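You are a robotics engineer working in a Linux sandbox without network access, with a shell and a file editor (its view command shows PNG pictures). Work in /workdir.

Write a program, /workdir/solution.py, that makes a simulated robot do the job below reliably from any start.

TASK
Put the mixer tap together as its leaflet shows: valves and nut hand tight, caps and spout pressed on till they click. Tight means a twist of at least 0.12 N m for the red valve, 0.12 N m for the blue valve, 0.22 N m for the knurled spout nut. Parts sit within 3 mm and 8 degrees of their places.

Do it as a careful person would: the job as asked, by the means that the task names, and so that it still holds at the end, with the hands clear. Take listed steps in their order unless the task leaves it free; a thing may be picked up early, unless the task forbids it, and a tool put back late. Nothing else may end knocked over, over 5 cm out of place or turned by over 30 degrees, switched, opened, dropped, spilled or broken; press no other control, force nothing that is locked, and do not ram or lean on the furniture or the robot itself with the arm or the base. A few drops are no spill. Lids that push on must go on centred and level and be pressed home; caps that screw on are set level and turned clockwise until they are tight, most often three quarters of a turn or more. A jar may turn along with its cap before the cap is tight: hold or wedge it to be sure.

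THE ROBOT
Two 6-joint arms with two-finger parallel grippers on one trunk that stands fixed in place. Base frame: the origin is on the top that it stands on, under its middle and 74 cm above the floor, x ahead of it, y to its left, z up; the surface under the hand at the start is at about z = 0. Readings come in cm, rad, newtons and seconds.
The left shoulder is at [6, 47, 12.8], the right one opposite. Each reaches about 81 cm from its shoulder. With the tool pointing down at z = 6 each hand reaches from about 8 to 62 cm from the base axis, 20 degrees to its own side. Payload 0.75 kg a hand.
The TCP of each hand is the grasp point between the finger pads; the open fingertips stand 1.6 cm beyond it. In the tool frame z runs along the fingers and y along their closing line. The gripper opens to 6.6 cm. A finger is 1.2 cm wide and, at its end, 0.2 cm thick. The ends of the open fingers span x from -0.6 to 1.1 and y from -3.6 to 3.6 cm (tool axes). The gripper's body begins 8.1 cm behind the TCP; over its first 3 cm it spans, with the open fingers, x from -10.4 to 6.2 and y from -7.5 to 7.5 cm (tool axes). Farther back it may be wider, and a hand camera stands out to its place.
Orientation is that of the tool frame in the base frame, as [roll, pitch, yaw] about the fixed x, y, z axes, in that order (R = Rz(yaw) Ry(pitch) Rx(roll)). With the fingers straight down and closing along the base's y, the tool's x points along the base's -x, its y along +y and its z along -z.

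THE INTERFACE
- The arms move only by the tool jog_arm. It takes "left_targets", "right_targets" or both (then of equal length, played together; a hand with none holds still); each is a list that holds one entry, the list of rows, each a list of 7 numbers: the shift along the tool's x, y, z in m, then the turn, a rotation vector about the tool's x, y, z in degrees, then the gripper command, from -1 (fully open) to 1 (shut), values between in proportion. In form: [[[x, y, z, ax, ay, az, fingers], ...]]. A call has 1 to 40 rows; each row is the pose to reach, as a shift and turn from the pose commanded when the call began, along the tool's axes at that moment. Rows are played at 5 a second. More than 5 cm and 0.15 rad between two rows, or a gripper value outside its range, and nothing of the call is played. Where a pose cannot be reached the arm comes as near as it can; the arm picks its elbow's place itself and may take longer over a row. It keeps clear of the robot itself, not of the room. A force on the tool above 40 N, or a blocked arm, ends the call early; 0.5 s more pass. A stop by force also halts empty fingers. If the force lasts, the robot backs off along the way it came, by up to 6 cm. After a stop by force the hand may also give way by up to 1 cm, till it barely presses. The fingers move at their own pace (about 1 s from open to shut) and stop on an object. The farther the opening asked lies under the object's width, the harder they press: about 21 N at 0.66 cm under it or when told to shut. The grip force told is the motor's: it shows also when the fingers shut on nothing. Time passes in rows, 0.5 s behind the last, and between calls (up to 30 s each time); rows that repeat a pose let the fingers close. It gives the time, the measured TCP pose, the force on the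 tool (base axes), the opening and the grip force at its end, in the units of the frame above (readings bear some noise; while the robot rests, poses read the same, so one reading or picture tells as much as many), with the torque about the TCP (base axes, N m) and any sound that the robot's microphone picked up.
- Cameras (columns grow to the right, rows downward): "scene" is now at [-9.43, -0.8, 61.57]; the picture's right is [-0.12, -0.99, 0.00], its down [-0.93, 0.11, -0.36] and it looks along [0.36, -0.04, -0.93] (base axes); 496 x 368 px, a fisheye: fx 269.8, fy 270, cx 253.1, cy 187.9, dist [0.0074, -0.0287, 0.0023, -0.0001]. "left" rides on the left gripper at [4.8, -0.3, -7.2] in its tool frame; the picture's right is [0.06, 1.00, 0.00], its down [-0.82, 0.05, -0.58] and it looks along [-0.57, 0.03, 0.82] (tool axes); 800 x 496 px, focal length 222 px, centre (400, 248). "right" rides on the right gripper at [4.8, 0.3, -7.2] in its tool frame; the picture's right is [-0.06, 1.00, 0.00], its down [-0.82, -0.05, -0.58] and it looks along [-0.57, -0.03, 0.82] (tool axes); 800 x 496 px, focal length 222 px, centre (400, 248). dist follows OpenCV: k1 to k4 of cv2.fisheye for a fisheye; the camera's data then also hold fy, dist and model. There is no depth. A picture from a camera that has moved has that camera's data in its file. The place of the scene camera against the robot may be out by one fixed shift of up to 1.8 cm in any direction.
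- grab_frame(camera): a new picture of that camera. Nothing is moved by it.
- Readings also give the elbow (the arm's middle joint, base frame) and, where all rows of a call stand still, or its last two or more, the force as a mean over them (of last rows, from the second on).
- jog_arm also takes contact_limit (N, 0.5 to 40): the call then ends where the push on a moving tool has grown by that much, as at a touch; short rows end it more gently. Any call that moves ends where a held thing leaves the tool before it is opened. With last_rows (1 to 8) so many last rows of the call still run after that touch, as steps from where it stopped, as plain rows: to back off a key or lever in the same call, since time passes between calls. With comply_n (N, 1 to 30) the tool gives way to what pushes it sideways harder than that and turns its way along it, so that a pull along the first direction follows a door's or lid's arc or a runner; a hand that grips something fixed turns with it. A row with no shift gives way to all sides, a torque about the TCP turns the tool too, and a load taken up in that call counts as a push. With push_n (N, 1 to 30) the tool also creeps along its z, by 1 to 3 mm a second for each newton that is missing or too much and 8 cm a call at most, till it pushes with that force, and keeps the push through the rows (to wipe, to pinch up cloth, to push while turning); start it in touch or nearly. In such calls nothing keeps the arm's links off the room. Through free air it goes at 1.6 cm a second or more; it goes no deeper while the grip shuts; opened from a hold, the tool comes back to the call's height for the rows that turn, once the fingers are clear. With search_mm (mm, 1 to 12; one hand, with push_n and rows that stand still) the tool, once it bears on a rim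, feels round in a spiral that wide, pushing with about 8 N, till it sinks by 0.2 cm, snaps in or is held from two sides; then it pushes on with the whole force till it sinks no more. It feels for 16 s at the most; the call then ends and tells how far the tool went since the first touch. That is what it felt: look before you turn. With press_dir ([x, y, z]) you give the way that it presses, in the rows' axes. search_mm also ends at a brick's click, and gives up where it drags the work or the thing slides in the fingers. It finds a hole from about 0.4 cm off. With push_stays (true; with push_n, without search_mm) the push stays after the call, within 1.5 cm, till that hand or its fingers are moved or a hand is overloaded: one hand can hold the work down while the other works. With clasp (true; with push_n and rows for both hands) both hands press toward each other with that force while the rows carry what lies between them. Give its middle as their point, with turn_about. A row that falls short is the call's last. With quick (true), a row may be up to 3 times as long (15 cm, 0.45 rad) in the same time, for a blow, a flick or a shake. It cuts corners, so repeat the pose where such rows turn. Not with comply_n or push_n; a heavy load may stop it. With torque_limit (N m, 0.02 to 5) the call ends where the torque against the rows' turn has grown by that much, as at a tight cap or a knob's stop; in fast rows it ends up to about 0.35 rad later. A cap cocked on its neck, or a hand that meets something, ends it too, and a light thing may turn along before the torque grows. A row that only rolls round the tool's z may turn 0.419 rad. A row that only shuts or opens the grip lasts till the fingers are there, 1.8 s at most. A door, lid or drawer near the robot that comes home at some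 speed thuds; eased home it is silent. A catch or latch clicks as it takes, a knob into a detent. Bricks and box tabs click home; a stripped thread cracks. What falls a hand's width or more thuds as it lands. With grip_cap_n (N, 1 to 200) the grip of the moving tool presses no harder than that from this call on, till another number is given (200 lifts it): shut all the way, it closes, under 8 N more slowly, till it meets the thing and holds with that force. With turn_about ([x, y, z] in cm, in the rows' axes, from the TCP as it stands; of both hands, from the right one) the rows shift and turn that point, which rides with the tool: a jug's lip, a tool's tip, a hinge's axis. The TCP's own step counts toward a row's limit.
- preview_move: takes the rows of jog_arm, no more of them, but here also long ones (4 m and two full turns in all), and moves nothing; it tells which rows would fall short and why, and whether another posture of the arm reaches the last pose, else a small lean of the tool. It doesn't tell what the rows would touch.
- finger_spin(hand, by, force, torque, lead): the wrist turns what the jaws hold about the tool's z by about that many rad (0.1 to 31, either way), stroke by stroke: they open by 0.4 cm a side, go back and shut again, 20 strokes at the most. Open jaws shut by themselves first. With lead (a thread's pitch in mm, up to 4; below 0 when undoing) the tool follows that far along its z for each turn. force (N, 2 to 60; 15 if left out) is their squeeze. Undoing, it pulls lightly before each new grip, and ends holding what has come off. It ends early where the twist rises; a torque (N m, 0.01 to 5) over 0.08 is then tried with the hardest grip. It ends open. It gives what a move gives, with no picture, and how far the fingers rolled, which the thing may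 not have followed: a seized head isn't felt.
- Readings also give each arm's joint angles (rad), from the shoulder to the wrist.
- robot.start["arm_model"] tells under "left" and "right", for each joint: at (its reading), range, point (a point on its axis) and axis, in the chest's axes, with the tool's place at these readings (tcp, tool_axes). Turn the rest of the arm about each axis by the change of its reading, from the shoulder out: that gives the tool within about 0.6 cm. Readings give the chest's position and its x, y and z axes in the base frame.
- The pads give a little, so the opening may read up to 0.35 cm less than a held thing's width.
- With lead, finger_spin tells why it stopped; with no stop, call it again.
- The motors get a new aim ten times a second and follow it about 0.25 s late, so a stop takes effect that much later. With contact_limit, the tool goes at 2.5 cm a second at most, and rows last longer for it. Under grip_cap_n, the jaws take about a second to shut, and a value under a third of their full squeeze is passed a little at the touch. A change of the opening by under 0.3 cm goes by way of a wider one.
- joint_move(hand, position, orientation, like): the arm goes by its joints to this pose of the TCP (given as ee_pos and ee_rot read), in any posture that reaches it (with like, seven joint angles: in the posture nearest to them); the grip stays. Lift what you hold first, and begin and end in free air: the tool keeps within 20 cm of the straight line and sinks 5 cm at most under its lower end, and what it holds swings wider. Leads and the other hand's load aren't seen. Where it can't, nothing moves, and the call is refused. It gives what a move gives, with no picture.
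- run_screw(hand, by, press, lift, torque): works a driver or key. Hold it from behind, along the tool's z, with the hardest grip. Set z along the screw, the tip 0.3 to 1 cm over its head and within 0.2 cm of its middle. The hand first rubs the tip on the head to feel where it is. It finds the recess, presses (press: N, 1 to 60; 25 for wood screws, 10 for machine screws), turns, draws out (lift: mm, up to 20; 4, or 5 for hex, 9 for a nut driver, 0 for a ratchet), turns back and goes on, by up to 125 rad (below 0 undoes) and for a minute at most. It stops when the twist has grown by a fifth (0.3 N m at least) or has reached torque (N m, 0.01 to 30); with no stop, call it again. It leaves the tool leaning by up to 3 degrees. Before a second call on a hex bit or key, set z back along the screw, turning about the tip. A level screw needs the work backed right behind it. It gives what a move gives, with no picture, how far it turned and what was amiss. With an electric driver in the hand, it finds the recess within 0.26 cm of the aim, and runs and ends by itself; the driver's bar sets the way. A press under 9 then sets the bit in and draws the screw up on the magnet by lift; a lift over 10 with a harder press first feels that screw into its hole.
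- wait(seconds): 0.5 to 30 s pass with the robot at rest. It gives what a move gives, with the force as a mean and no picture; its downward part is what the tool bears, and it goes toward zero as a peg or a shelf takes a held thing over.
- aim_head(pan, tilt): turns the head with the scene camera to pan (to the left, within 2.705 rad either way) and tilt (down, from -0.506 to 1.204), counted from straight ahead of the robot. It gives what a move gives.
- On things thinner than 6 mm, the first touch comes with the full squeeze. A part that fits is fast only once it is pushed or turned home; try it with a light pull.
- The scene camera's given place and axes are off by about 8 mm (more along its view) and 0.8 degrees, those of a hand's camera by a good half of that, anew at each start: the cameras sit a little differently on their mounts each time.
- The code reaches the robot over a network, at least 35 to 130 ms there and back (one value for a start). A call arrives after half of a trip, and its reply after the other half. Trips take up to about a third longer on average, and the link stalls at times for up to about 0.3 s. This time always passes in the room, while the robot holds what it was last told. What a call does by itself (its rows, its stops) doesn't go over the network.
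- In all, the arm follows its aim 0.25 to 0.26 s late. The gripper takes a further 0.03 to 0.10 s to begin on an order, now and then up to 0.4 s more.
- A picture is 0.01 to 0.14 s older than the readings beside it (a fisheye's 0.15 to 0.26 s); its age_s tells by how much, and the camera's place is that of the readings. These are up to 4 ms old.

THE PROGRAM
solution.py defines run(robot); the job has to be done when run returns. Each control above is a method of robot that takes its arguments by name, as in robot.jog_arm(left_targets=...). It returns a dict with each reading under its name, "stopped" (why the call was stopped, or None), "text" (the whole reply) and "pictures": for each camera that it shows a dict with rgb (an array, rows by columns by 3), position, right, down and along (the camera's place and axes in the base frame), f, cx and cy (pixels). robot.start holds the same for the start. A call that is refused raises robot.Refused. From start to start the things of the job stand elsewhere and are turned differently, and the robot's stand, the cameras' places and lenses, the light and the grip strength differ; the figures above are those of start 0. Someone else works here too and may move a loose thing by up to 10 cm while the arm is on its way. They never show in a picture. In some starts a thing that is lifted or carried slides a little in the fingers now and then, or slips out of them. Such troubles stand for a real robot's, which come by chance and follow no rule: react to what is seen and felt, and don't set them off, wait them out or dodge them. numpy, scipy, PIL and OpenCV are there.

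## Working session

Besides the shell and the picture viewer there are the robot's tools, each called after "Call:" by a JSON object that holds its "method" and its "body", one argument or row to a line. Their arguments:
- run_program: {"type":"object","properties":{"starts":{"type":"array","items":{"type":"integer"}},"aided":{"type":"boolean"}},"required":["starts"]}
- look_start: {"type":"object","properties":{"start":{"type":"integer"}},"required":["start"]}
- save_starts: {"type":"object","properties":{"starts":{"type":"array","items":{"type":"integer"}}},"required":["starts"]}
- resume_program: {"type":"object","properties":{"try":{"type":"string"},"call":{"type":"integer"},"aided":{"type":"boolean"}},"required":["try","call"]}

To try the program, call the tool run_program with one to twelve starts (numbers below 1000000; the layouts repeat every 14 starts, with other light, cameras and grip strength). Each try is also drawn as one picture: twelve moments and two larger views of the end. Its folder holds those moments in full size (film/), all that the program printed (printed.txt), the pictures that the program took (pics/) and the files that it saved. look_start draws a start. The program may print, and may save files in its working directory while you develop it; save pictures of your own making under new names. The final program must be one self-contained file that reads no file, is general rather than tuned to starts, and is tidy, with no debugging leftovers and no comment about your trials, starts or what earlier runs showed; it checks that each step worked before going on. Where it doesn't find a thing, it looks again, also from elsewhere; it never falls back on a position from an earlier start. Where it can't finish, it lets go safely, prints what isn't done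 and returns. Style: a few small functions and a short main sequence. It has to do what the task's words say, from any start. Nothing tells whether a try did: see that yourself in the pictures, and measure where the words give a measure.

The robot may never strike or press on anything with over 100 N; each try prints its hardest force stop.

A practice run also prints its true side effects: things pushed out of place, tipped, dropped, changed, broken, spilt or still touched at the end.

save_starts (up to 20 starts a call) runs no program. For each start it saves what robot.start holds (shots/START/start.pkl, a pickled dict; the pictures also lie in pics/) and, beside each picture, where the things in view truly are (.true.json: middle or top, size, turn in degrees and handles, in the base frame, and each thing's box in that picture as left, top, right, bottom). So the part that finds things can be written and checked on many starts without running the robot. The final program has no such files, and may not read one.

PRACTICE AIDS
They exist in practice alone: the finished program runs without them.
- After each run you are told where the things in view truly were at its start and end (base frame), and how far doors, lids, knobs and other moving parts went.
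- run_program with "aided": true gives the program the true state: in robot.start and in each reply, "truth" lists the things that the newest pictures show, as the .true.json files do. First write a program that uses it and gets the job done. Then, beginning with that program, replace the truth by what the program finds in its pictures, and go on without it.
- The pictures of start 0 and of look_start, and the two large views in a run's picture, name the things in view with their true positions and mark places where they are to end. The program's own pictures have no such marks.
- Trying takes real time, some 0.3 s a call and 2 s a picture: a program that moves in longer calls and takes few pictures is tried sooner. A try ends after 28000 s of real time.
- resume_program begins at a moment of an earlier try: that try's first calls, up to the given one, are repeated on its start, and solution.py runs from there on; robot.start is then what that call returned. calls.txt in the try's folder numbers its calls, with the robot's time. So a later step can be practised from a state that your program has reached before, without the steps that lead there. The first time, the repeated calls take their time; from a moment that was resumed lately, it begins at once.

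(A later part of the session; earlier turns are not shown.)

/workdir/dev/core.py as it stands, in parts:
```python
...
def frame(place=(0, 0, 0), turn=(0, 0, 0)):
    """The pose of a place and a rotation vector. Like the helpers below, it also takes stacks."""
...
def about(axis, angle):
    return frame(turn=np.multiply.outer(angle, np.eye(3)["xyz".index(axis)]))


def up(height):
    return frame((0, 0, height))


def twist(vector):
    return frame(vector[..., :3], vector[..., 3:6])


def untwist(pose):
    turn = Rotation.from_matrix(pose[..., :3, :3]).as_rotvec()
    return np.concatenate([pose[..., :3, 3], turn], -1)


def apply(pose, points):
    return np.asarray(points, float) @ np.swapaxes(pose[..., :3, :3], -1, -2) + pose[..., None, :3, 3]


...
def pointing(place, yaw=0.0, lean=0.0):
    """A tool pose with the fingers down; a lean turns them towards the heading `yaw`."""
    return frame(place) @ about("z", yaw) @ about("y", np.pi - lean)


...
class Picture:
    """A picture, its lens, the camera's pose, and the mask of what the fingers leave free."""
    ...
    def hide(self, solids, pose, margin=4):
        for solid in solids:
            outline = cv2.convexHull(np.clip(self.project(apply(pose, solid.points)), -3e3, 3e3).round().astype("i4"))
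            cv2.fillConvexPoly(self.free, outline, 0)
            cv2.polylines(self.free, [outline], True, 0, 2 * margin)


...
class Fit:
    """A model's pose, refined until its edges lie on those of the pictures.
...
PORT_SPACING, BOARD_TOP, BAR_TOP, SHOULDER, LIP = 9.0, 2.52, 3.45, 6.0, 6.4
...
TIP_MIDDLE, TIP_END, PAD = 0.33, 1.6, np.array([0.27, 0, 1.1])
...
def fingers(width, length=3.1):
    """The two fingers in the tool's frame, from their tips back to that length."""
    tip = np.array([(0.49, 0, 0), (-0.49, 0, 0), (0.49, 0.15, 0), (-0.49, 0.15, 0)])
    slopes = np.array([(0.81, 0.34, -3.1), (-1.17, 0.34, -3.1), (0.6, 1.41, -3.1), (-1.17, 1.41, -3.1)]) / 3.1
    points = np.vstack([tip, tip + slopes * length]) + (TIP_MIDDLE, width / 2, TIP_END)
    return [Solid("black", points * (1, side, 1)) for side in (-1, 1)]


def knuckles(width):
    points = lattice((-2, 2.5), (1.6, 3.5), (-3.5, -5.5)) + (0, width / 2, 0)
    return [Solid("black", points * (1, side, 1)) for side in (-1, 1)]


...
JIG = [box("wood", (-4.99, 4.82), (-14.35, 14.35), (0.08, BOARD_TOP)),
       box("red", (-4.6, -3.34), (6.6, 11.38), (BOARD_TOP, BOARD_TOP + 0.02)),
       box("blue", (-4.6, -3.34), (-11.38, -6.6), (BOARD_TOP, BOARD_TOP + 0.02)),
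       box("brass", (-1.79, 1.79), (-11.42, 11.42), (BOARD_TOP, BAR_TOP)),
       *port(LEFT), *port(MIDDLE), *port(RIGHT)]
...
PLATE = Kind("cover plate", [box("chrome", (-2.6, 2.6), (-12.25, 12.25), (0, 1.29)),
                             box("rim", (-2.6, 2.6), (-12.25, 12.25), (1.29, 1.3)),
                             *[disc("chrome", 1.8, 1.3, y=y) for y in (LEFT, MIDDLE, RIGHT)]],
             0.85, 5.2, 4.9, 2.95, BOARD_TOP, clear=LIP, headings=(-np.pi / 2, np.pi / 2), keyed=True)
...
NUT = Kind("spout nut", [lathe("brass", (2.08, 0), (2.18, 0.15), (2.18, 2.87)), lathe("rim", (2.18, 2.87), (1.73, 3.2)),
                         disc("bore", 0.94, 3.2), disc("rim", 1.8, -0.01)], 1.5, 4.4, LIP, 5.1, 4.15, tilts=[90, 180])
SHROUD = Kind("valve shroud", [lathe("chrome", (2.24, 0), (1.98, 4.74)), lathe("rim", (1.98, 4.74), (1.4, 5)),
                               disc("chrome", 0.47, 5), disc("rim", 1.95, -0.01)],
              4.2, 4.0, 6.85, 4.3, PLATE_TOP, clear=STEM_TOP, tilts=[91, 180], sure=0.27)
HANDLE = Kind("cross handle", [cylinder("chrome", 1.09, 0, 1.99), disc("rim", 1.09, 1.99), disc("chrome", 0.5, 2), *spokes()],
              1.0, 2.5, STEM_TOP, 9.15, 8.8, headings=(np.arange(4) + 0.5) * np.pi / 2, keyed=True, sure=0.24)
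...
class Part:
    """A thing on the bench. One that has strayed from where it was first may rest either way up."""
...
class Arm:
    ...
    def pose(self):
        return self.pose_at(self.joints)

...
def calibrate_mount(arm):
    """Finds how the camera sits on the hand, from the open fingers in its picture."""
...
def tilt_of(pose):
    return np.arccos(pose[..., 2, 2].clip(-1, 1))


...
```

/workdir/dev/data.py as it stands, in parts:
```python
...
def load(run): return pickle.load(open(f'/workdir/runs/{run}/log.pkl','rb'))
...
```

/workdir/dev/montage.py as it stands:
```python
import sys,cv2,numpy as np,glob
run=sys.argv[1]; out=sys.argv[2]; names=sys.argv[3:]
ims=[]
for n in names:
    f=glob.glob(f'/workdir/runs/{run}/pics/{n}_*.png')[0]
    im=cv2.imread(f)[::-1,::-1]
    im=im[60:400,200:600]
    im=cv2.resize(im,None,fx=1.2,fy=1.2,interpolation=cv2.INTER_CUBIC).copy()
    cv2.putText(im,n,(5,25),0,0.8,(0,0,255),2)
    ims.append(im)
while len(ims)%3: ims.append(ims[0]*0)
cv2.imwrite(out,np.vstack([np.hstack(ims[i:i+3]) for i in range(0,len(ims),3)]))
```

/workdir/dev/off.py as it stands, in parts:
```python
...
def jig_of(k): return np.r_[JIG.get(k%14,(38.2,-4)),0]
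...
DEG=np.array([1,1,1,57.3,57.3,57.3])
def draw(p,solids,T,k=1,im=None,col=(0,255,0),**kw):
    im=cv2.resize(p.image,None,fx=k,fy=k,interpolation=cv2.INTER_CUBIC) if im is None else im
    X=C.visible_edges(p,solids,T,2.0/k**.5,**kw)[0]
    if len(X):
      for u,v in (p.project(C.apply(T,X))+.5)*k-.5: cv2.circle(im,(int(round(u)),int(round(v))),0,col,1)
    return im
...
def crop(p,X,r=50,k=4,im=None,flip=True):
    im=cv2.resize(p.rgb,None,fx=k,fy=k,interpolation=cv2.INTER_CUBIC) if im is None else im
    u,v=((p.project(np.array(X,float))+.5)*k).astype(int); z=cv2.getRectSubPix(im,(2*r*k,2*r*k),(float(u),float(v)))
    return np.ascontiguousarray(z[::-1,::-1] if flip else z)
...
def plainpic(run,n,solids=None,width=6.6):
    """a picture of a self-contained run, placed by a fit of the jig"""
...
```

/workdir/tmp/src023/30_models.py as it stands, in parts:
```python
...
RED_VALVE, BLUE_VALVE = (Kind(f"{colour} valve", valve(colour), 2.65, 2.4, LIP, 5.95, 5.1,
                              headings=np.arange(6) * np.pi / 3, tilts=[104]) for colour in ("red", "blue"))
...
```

View /workdir/tmp/p4.png

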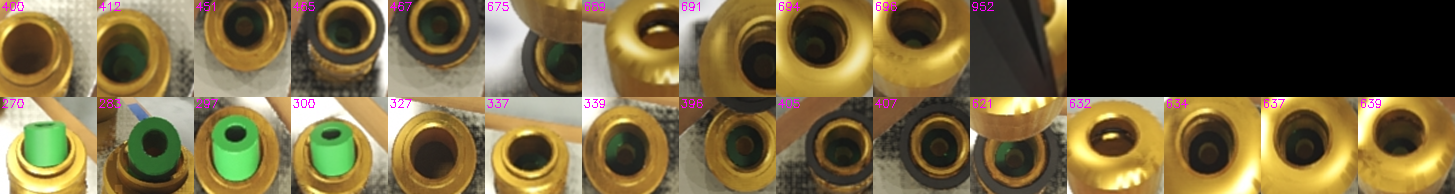

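View /workdir/tmp/p2.png

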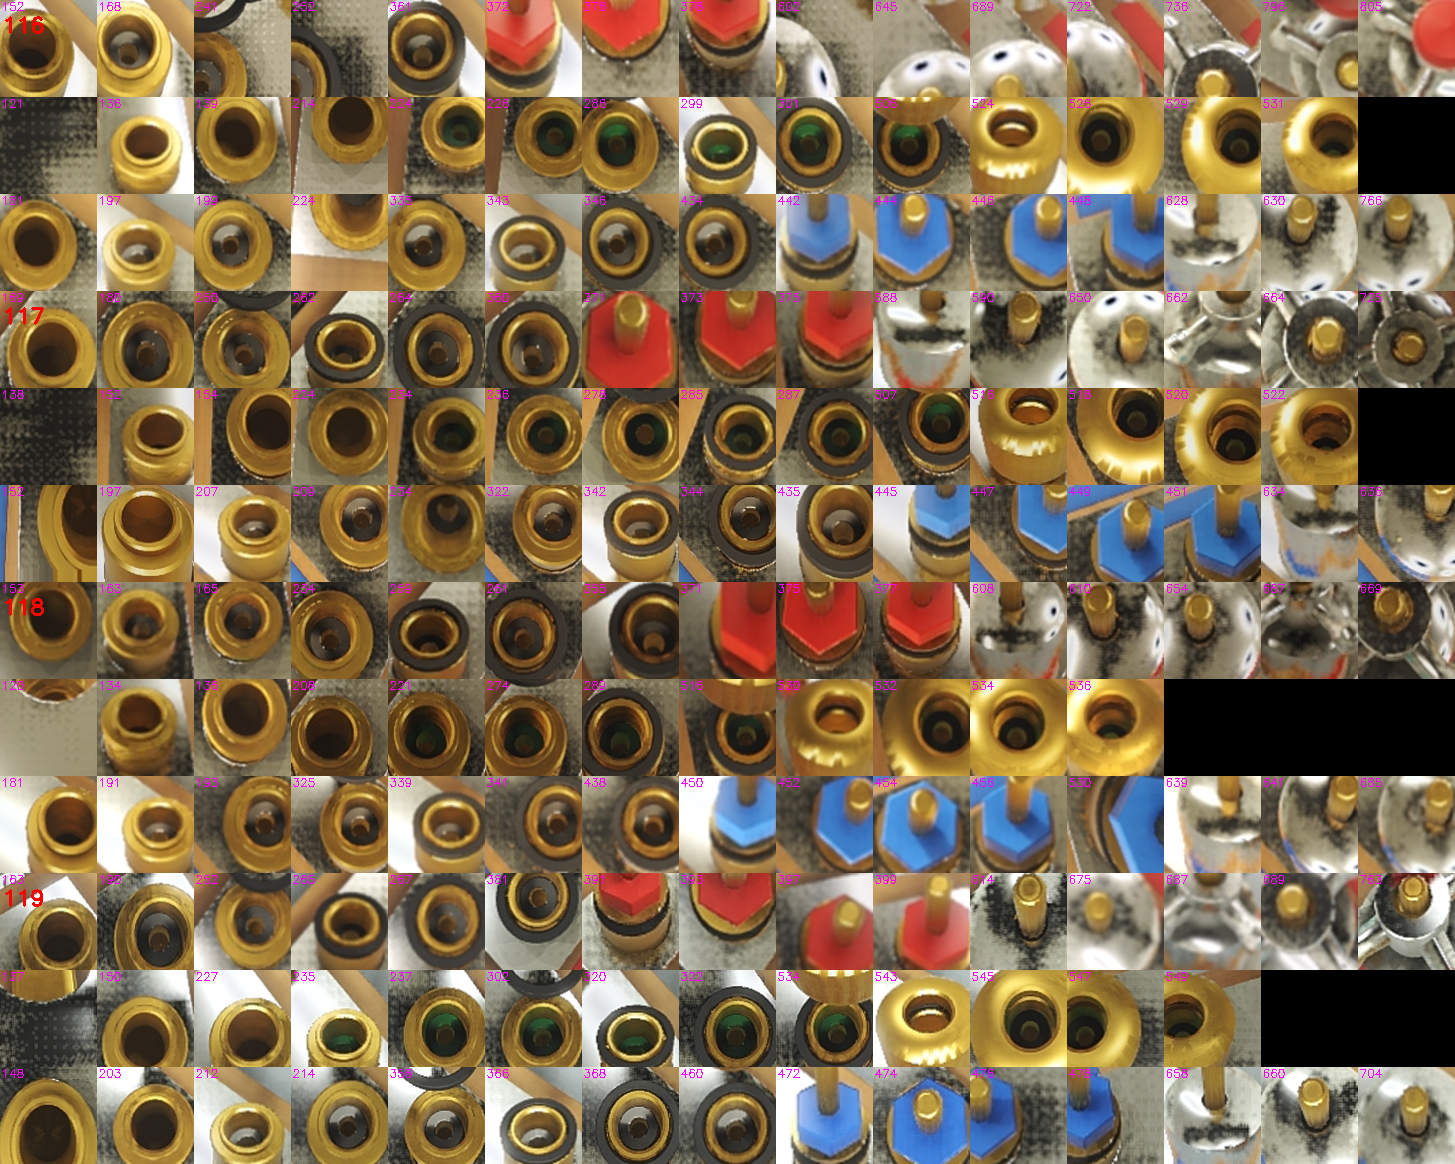

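View /workdir/tmp/p3.png

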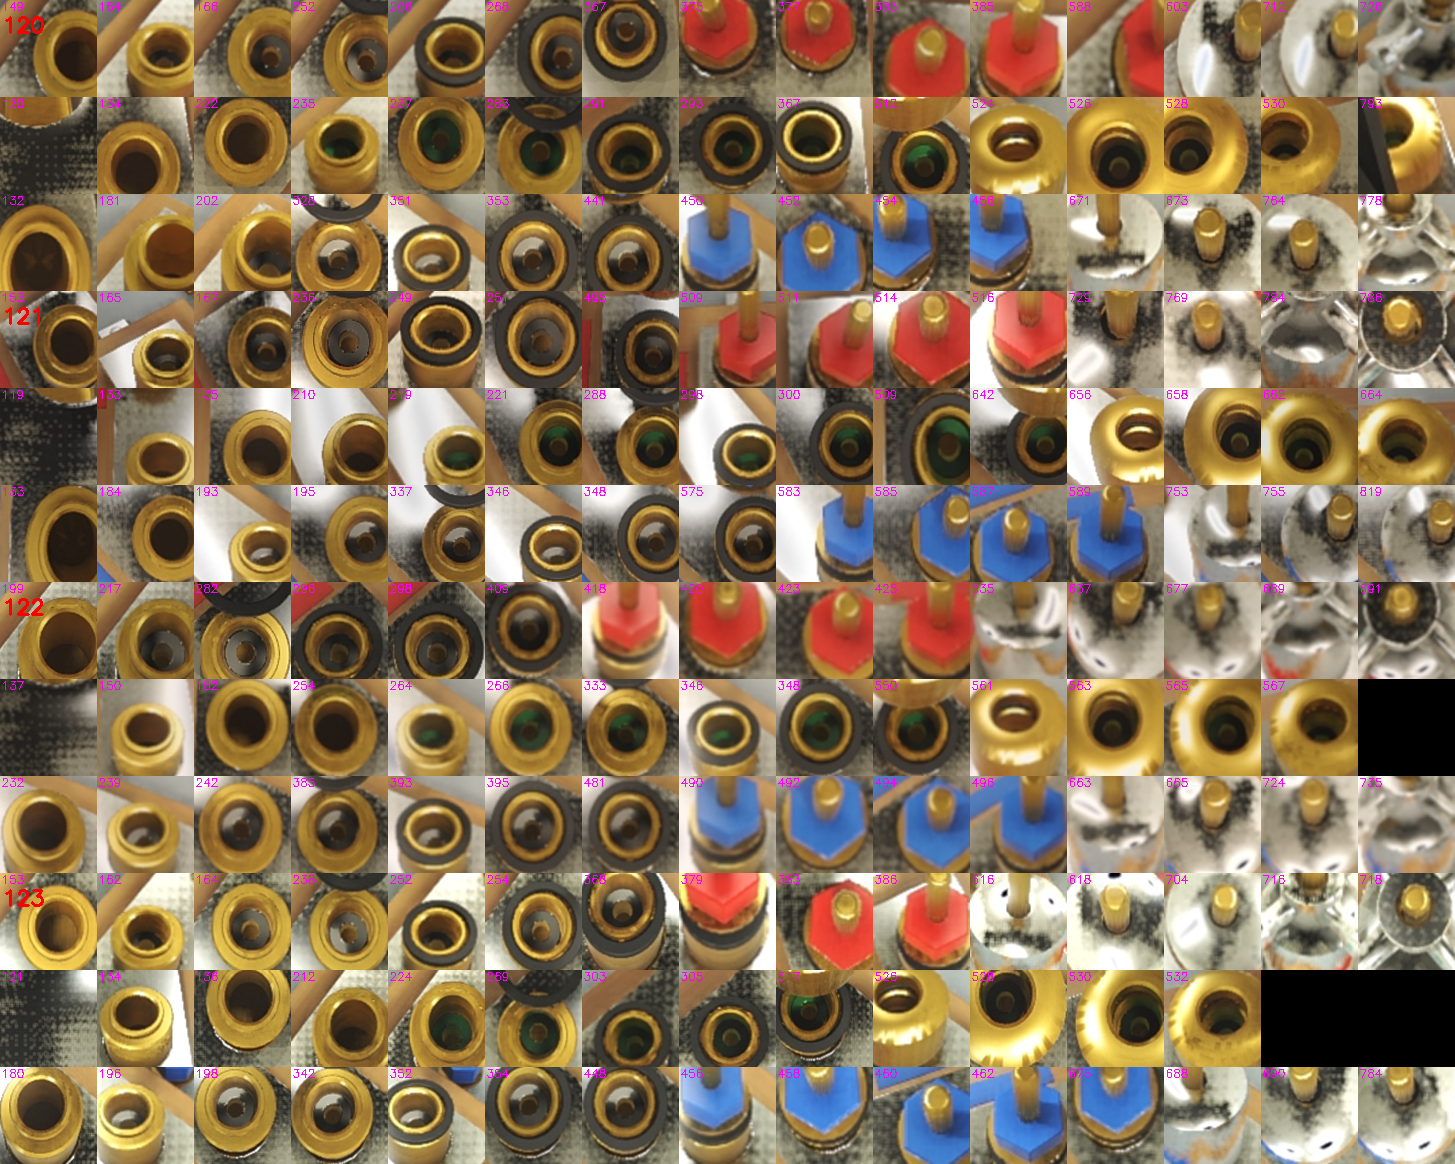

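```bash
cd /workdir; awk '{$1="";$2="";$3="";print}' runs/024_start116/calls.txt | sort | uniq -c; ls runs/024_start116 runs/024_start116/film; cat > dev/gaps.py <<'E'
import sys,glob,os
run=sys.argv[1]; L=[l.split() for l in open(f'/workdir/runs/{run}/calls.txt')]
F=sorted((f for f in glob.glob(f'/workdir/runs/{run}/pics/*.png') if int(os.path.basename(f).split('_')[0])>0),key=lambda f:int(os.path.basename(f).split('_')[0]))
G=[l for l in L if l[3]=='grab_frame']; F=F[-len(G):]; last=0; out=[]
for g,f in zip(G,F):
    n=int(g[0]); p=os.path.basename(f)[:-4]
    if n-last>int(sys.argv[2]): out.append(f'call {n} t={g[1]} pic {p} after {n-last-1} moves')
    last=n
print('\n'.join(out))
E
python dev/gaps.py 024_start116 12
```

```text
      1    aim_head
    141    grab_frame
    665    jog_arm
runs/024_start116:
calls.txt
film
film.png
pics
printed.txt
solution.py

runs/024_start116/film:
00_0s.png
01_30s.png
02_85s.png
03_129s.png
04_215s.png
05_296s.png
06_454s.png
07_623s.png
08_778s.png
09_916s.png
10_1127s.png
11_1278s.png
call 112 t=213.5 pic 136_right after 13 moves
call 139 t=247.2 pic 166_right after 12 moves
call 167 t=282.3 pic 197_right after 13 moves
call 379 t=613.5 pic 423_right after 41 moves
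call 448 t=735.9 pic 496_right after 44 moves
call 476 t=771.2 pic 524_right after 17 moves
call 525 t=869.5 pic 576_left after 42 moves
call 549 t=899.0 pic 600_left after 13 moves
call 635 t=1019.0 pic 689_left after 42 moves
call 668 t=1059.1 pic 722_left after 32 moves
```

View /workdir/runs/024_start116/film.png

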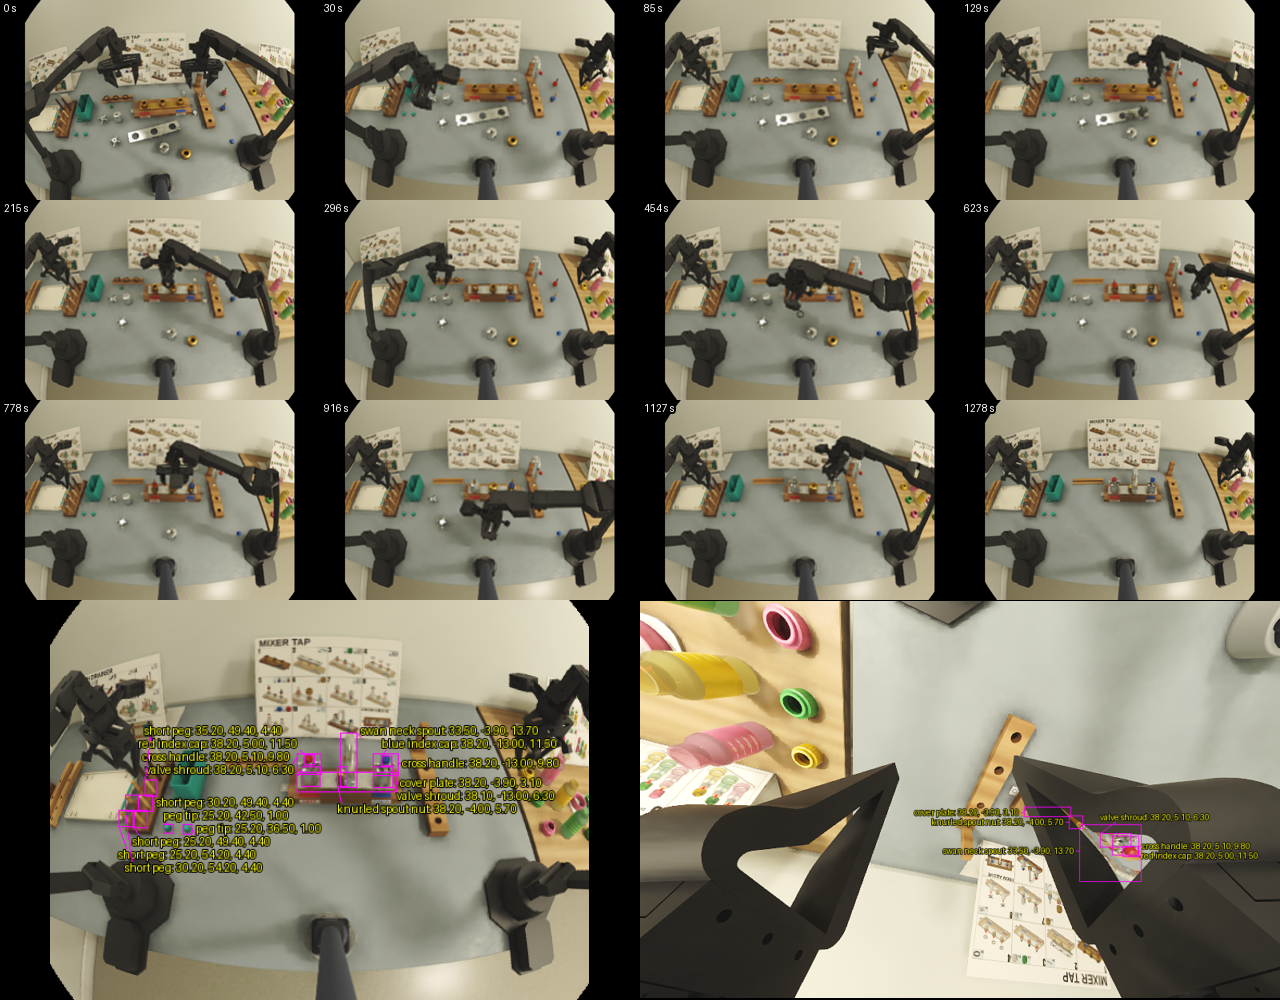

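```bash
cd /workdir; ls runs/024_start116/pics | grep png | awk -F_ '$1>620' | tr '\n' ' '; sed -n 590,685p runs/024_start116/calls.txt | awk '{printf "%s:%.1f:%s ",$1,$2-p,$4; p=$2}' | sed 's/jog_arm/j/g;s/grab_frame/PIC/g'; python dev/montage.py 024_start116 tmp/m1.png 634 636 645 689 722 736
```

```text
628_right.png 630_right.png 633_left.png 635_left.png 645_left.png 689_left.png 722_left.png 734_left.png 736_left.png 738_left.png 740_left.png 748_left.png 756_right.png 758_right.png 766_right.png 778_right.png 780_right.png 783_right.png 785_right.png 796_right.png 805_right.png 807_right.png 811_right.png 813_right.png 821_right.png 830_right.png 832_right.png 835_right.png 837_right.png 846_right.png 859_right.png 861_right.png 590:964.7:j 591:1.3:j 592:0.0:PIC 593:2.0:j 594:1.2:j 595:1.2:j 596:1.4:j 597:1.4:j 598:1.0:j 599:1.0:j 600:1.2:j 601:1.1:j 602:1.0:j 603:1.0:j 604:1.4:j 605:1.4:j 606:1.4:j 607:1.2:j 608:1.1:j 609:1.0:j 610:1.4:j 611:1.4:j 612:1.4:j 613:1.2:j 614:1.2:j 615:1.0:j 616:1.4:j 617:1.0:j 618:1.0:j 619:1.0:j 620:1.0:j 621:1.2:j 622:1.2:j 623:1.1:j 624:1.5:j 625:1.3:j 626:1.4:j 627:0.9:j 628:1.3:j 629:0.9:j 630:1.4:j 631:1.4:j 632:1.8:j 633:1.1:j 634:2.5:j 635:0.0:PIC 636:2.0:j 637:1.0:j 638:1.4:j 639:1.0:j 640:1.2:j 641:1.2:j 642:1.0:j 643:1.4:j 644:1.4:j 645:1.2:j 646:1.0:j 647:1.0:j 648:1.4:j 649:1.4:j 650:1.2:j 651:1.2:j 652:1.2:j 653:1.4:j 654:1.0:j 655:1.2:j 656:1.0:j 657:1.0:j 658:1.4:j 659:1.3:j 660:1.2:j 661:1.1:j 662:1.0:j 663:1.4:j 664:1.0:j 665:1.4:j 666:1.2:j 667:2.2:j 668:0.1:PIC 669:1.9:j 670:1.0:j 671:1.4:j 672:1.0:j 673:1.0:j 674:1.0:j 675:1.0:j 676:1.4:j 677:1.8:j 678:0.9:j 679:0.1:PIC 680:1.2:j 681:0.1:PIC 682:5.9:j 683:0.1:PIC 684:1.7:j 685:0.1:PIC Traceback (most recent call last):
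  File "/workdir/dev/montage.py", line 5, in <module>
    f=glob.glob(f'/workdir/runs/{run}/pics/{n}_*.png')[0]
      ~~~~~~~~~~~~~~~~~~~~~~~~~~~~~~~~~~~~~~~~~~~~~~~~^^^
IndexError: list index out of range
```

View /workdir/tmp/m1.png

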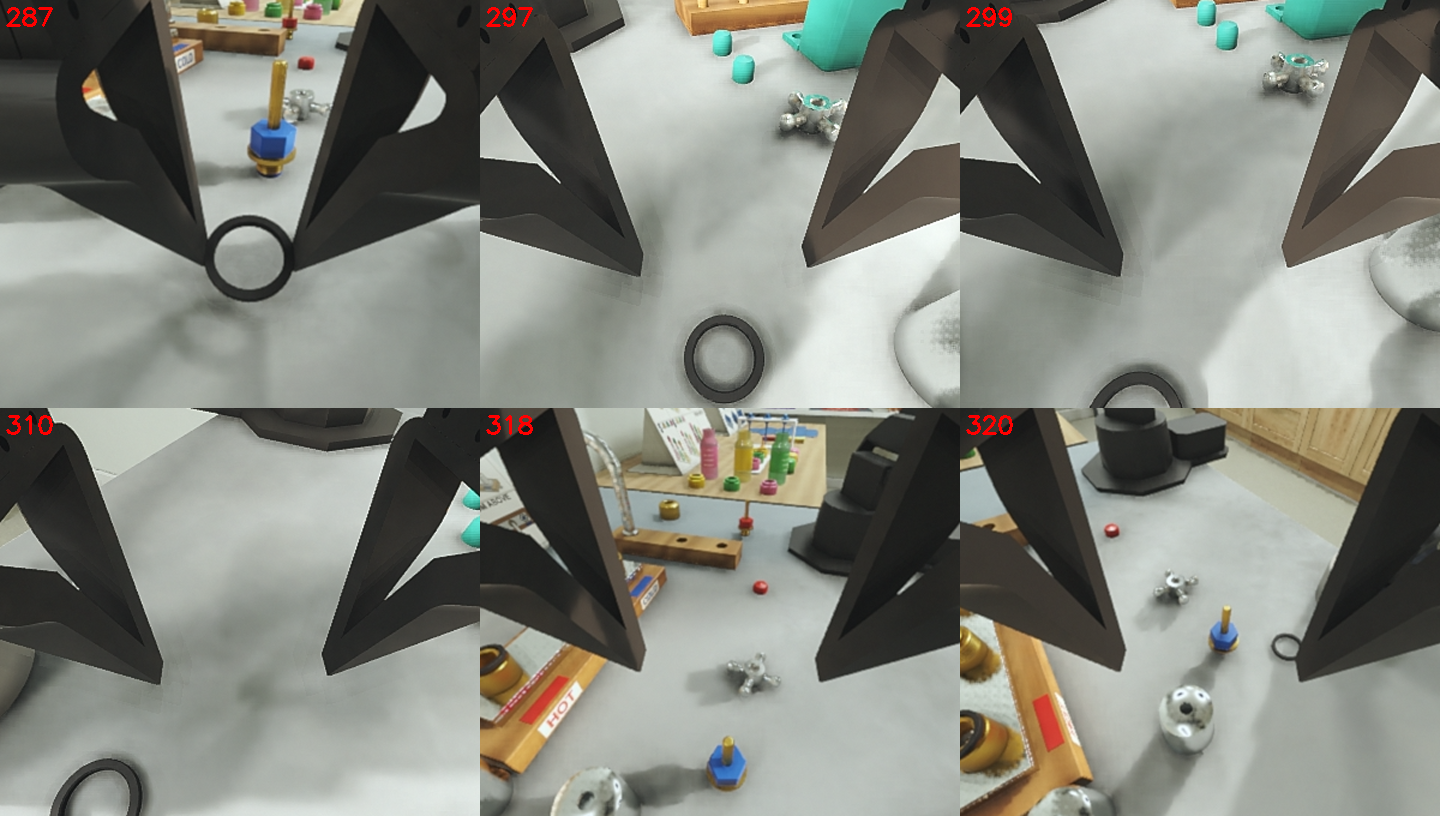

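```bash
cd /workdir; python dev/montage.py 024_start116 tmp/m1.png 635 645 689 722 734 736
```

```text
(no output)
```

View /workdir/tmp/m1.png

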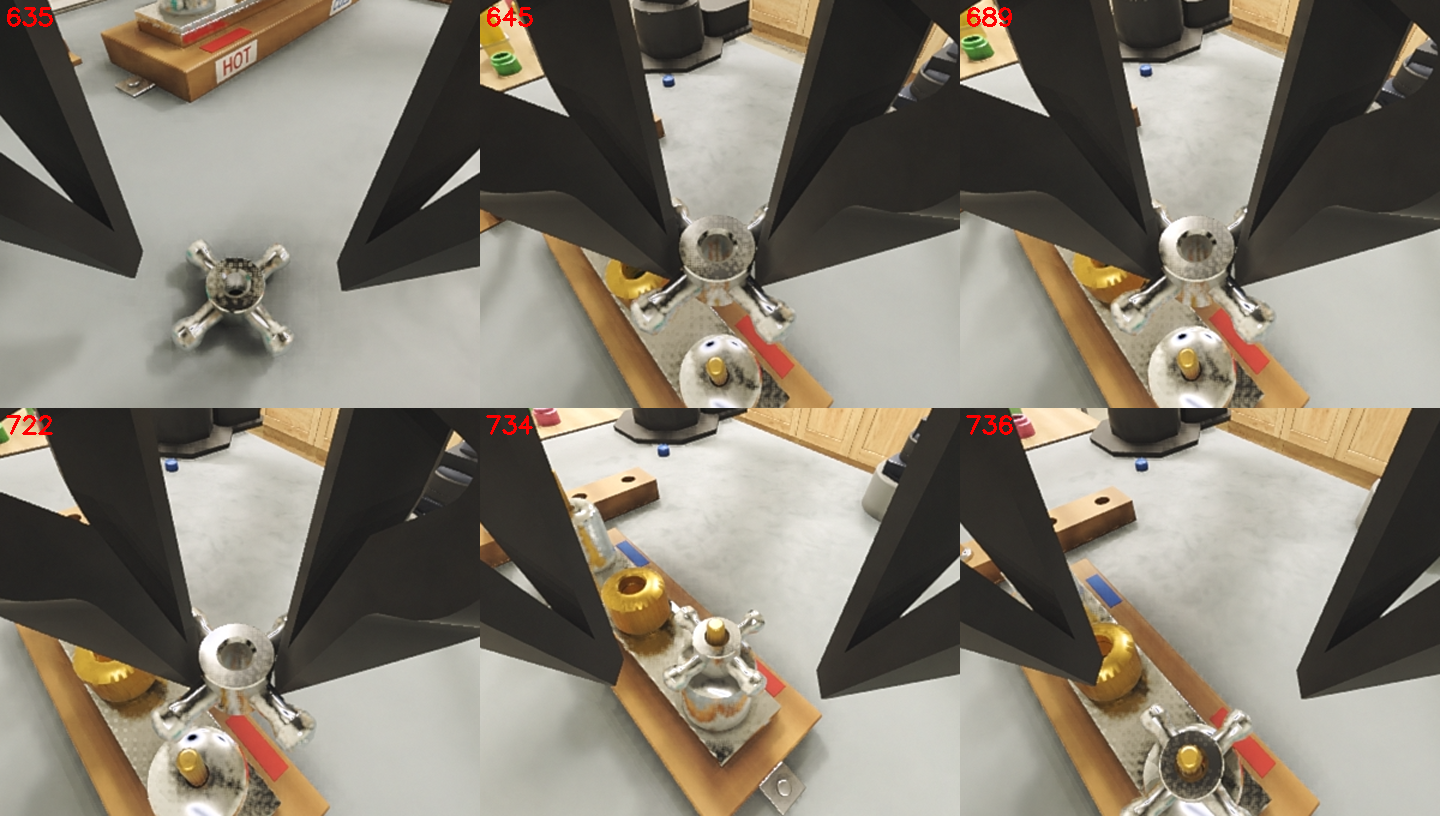

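```bash
cd /workdir/dev; export OMP_NUM_THREADS=1 OPENBLAS_NUM_THREADS=1; cat >> off.py <<'E'
def rawpic(run,n):
    import json
    f=glob.glob(f'/workdir/runs/{run}/pics/{n:03d}_*.png')[0] if isinstance(n,int) else n; d=json.load(open(f[:-4]+'.json')); rgb=cv2.imread(f)[:,:,::-1].copy(); p=C.Picture({**d,'rgb':rgb}); p.rgb=rgb; p.hand='right' if 'right' in os.path.basename(f) else 'left'; return p
def mount_of(run,hand):
    p=rawpic(run,sorted(glob.glob(f'/workdir/runs/{run}/pics/*_{hand}.png'))[1]); s=-1 if hand=='right' else 1
    mount=np.eye(4); mount[:3]=np.column_stack([(.06*s,1,0),(-.82,.05*s,-.58),(-.57,.03*s,.82),(4.8,-.3*s,-7.2)]); mount=C.twist(C.untwist(mount))
    class A: pass
    a=A(); a.mount=mount; p.width=6.6; a.look=lambda:p; C.note=lambda *x:None; C.calibrate_mount(a); return a.mount
E
cat > offq.py <<'E'
from off import *
from core import *
run='024_start116'; M=mount_of(run,'left'); ims=[]; kind=HANDLE
tap=[*JIG,*Part(PLATE,up(BOARD_TOP)).solids,*Part(NUT,up(4.15)).solids,*[s for y in (9,-9) for k,z in((SHROUD,3.8),(RED_VALVE,5.1)) for s in Part(k,frame((0,y,z))).solids]]
for n in 645,689,722:
    p=rawpic(run,n); raw=p.pose.copy(); tool=about('y',np.pi); p.pose=tool@M; p.hide(fingers(2.1,8)+knuckles(2.1),tool,3)
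    held=tool@inv(pointing((0,0,1.0),np.pi/4)@frame(-PAD)); pivot=tool@frame(PAD); R=[]
    for slide in (0,.5,1,1.5):
        f=Fit([p],kind.solids,up(-slide)@held,(0.2,0.06,0.15,0.01,0.04,0.01),(8,6,4,3,2,2),pivot=pivot); R.append(f)
        print(n,slide,round(f.quality,2),round(f.quality-.1*np.sqrt(norm((f.pose-held)[:3,3])),2),f.count,(untwist(inv(pivot)@f.pose@inv(held)@pivot)*DEG).round(2))
    ims.append(crop(p,apply(tool,[(0,0,1)])[0],58,4,draw(p,kind.solids,R[0].pose,4)))
    q=plainpic(run,n,tap,2.1); print('  tap',round(q.q,2),'pad at',apply(q.pose@inv(M),[PAD]).round(2),'raw',apply(frame(-jig_of(116))@raw@inv(M),[PAD]).round(2),np.degrees(tilt_of(q.pose@inv(M))).round(1))
cv2.imwrite('../tmp/q.png',np.hstack(ims)[:,:,::-1])
E
timeout 250 python -u offq.py
```

```text
645 0 0.35 0.31 170 [ 0.07  0.05 -0.14  0.04 -0.46  0.05]
645 0.5 0.32 0.26 161 [-0.14  0.02  0.43  0.03 -0.08 -0.03]
645 1 0.22 0.12 158 [ 0.02 -0.07  1.02  0.12  0.7  -0.19]
645 1.5 0.24 0.12 158 [-0.07  0.05  1.46 -0.12 -0.26  0.1 ]
  tap 0.48 pad at [[-1.54  7.26 16.02]] raw [[-0.32  8.65 16.49]] 178.4
689 0 0.32 0.3 166 [ 0.    0.06  0.03  0.05 -0.14  0.06]
689 0.5 0.31 0.24 162 [-0.13  0.04  0.43 -0.02  1.24  0.15]
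689 1 0.23 0.13 160 [ 0.01 -0.07  1.05  0.08  0.25 -0.1 ]
689 1.5 0.23 0.11 159 [-0.07  0.05  1.48 -0.11 -0.25  0.06]
  tap 0.47 pad at [[-1.62  7.46 14.94]] raw [[-0.18  8.58 16.1 ]] 179.2
722 0 0.37 0.34 168 [ 0.03  0.03 -0.01  0.06  0.51 -0.18]
722 0.5 0.23 0.16 162 [-0.1   0.01  0.48 -0.06 -0.56  0.07]
722 1 0.24 0.13 159 [ 0.02 -0.01  1.09  0.04  0.09 -0.11]
722 1.5 0.29 0.17 159 [-0.05  0.05  1.45 -0.16  0.01  0.18]
  tap 0.51 pad at [[-2.61  8.19 13.23]] raw [[-0.57  8.58 15.8 ]] 177.4
```

View /workdir/tmp/q.png

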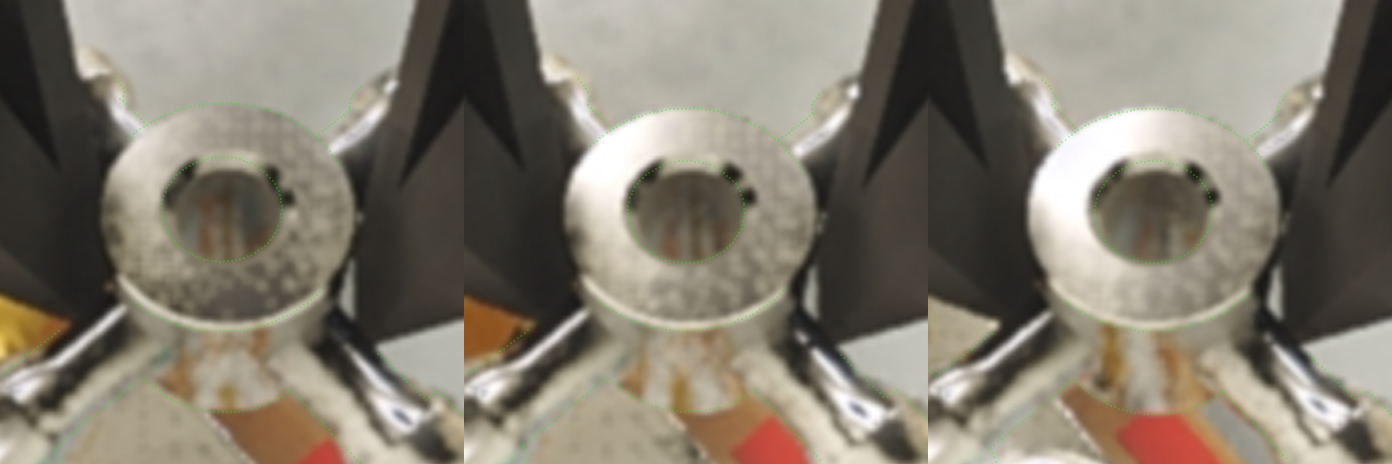

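```bash
cd /workdir/runs/024_start116/pics; for n in 645 689 722 734 736 748; do cat ${n}_*.json; echo; done; cd /workdir/dev;  export OMP_NUM_THREADS=1 OPENBLAS_NUM_THREADS=1; cat > offq.py <<'E'
from off import *
from core import *
run='024_start116'
tap=[*JIG,*Part(PLATE,up(BOARD_TOP)).solids,*Part(NUT,up(4.15)).solids,*[s for y in (9,-9) for k,z in((SHROUD,3.8),(RED_VALVE,5.1)) for s in Part(k,frame((0,y,z))).solids]]
for n,w in (588,4),(600,6.6),(602,6.6),(645,2.1),(689,2.1),(722,2.1),(734,6.6),(736,6.6),(748,2.1):
  try:
    p=rawpic(run,n); raw=frame(-jig_of(116))@p.pose
    q=plainpic(run,n,tap,w); print(n,p.hand,round(q.q,2),'cam',q.pose[:3,3].round(2),'err',(q.pose-raw)[:3,3].round(2),(untwist(q.pose@inv(raw))[3:]*57.3).round(1))
  except IndexError: pass
E
timeout 250 python -u offq.py
```

```text
{"position": [40.45, 6.88, 24.22], "right": [0.7241, -0.6878, -0.0513], "down": [-0.5683, -0.6371, 0.5207], "along": [-0.3907, -0.3479, -0.8522], "f": 221.5, "cx": 400.0, "cy": 248.0, "age_s": 0.047}
{"position": [40.54, 6.89, 23.82], "right": [0.7296, -0.6825, -0.0437], "down": [-0.5652, -0.6377, 0.5232], "along": [-0.385, -0.357, -0.8511], "f": 221.5, "cx": 400.0, "cy": 248.0, "age_s": 0.032}
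{"position": [40.28, 6.92, 23.46], "right": [0.7247, -0.6871, -0.0506], "down": [-0.5608, -0.631, 0.5361], "along": [-0.4003, -0.3601, -0.8427], "f": 221.5, "cx": 400.0, "cy": 248.0, "age_s": 0.043}
{"position": [44.11, 10.51, 21.41], "right": [0.7169, -0.6922, -0.0841], "down": [-0.5583, -0.642, 0.5255], "along": [-0.4177, -0.3297, -0.8467], "f": 221.5, "cx": 400.0, "cy": 248.0, "age_s": 0.027}
{"position": [40.59, 6.88, 21.69], "right": [0.7226, -0.6881, -0.0657], "down": [-0.5655, -0.6433, 0.5161], "along": [-0.3975, -0.3358, -0.854], "f": 221.5, "cx": 400.0, "cy": 248.0, "age_s": 0.027}
{"position": [23.22, 7.36, 11.57], "right": [0.8663, 0.4956, 0.062], "down": [0.3987, -0.7611, 0.5117], "along": [0.3007, -0.4186, -0.8569], "f": 221.5, "cx": 400.0, "cy": 248.0, "age_s": 0.035}
600 left 0.54 cam [-5.39 14.03 18.09] err [-0.56 -1.02 -0.83] [-5.8  0.2  3. ]
602 left 0.5 cam [-0.9   9.52 18.95] err [-0.44 -1.18 -0.2 ] [-6.1 -0.5  2.7]
645 left 0.48 cam [ 0.88 10.41 23.47] err [-1.37 -0.47 -0.75] [-6.1 -0.2  2.6]
689 left 0.47 cam [ 0.9  10.49 22.41] err [-1.44 -0.4  -1.41] [-4.6  0.9  2.5]
722 left 0.51 cam [ 0.16 11.02 20.69] err [-1.92  0.1  -2.77] [-2.8  1.8  2.6]
734 left 0.38 cam [ 4.24 14.06 20.55] err [-1.67 -0.45 -0.86] [-5.5 -1.6  2.5]
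736 left 0.47 cam [ 1.01 10.28 20.65] err [-1.38 -0.6  -1.04] [-5.1  0.4  2.7]
748 left 0.42 cam [-16.09   9.73  11.27] err [-1.11 -1.63 -0.3 ] [-4.4  2.4  4.5]
```

```bash
cd /workdir; ls runs/024_start113/pics | grep png | awk -F_ '$1>98 && $1<380' | tr '\n' ' '; python dev/montage.py 024_start113 tmp/m1.png $(ls runs/024_start113/pics | grep png | awk -F_ '$1>103 && $1<300 {print $1}' | sed -n '1p;2p;3p;4p;5p;12p;13p;14p;15p;16p;17p;18p')
```

```text
100_right.png 102_right.png 107_right.png 109_right.png 118_right.png 126_right.png 128_right.png 132_right.png 135_right.png 137_right.png 139_right.png 141_right.png 143_right.png 147_right.png 149_right.png 160_right.png 170_right.png 172_right.png 181_right.png 223_right.png 226_right.png 228_right.png 230_right.png 234_right.png 236_right.png 238_right.png 240_right.png 244_right.png 246_right.png 257_right.png 263_right.png 265_right.png 273_right.png 286_right.png 288_right.png 290_right.png 292_right.png 296_left.png 300_left.png 302_left.png 304_left.png 306_left.png 308_left.png 311_left.png 313_left.png 316_left.png 325_left.png 335_left.png 337_left.png 340_left.png 345_left.png 347_left.png 349_left.png 351_left.png 353_left.png 355_left.png 359_left.png 361_left.png 369_left.png 376_left.png 378_left.png 
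```

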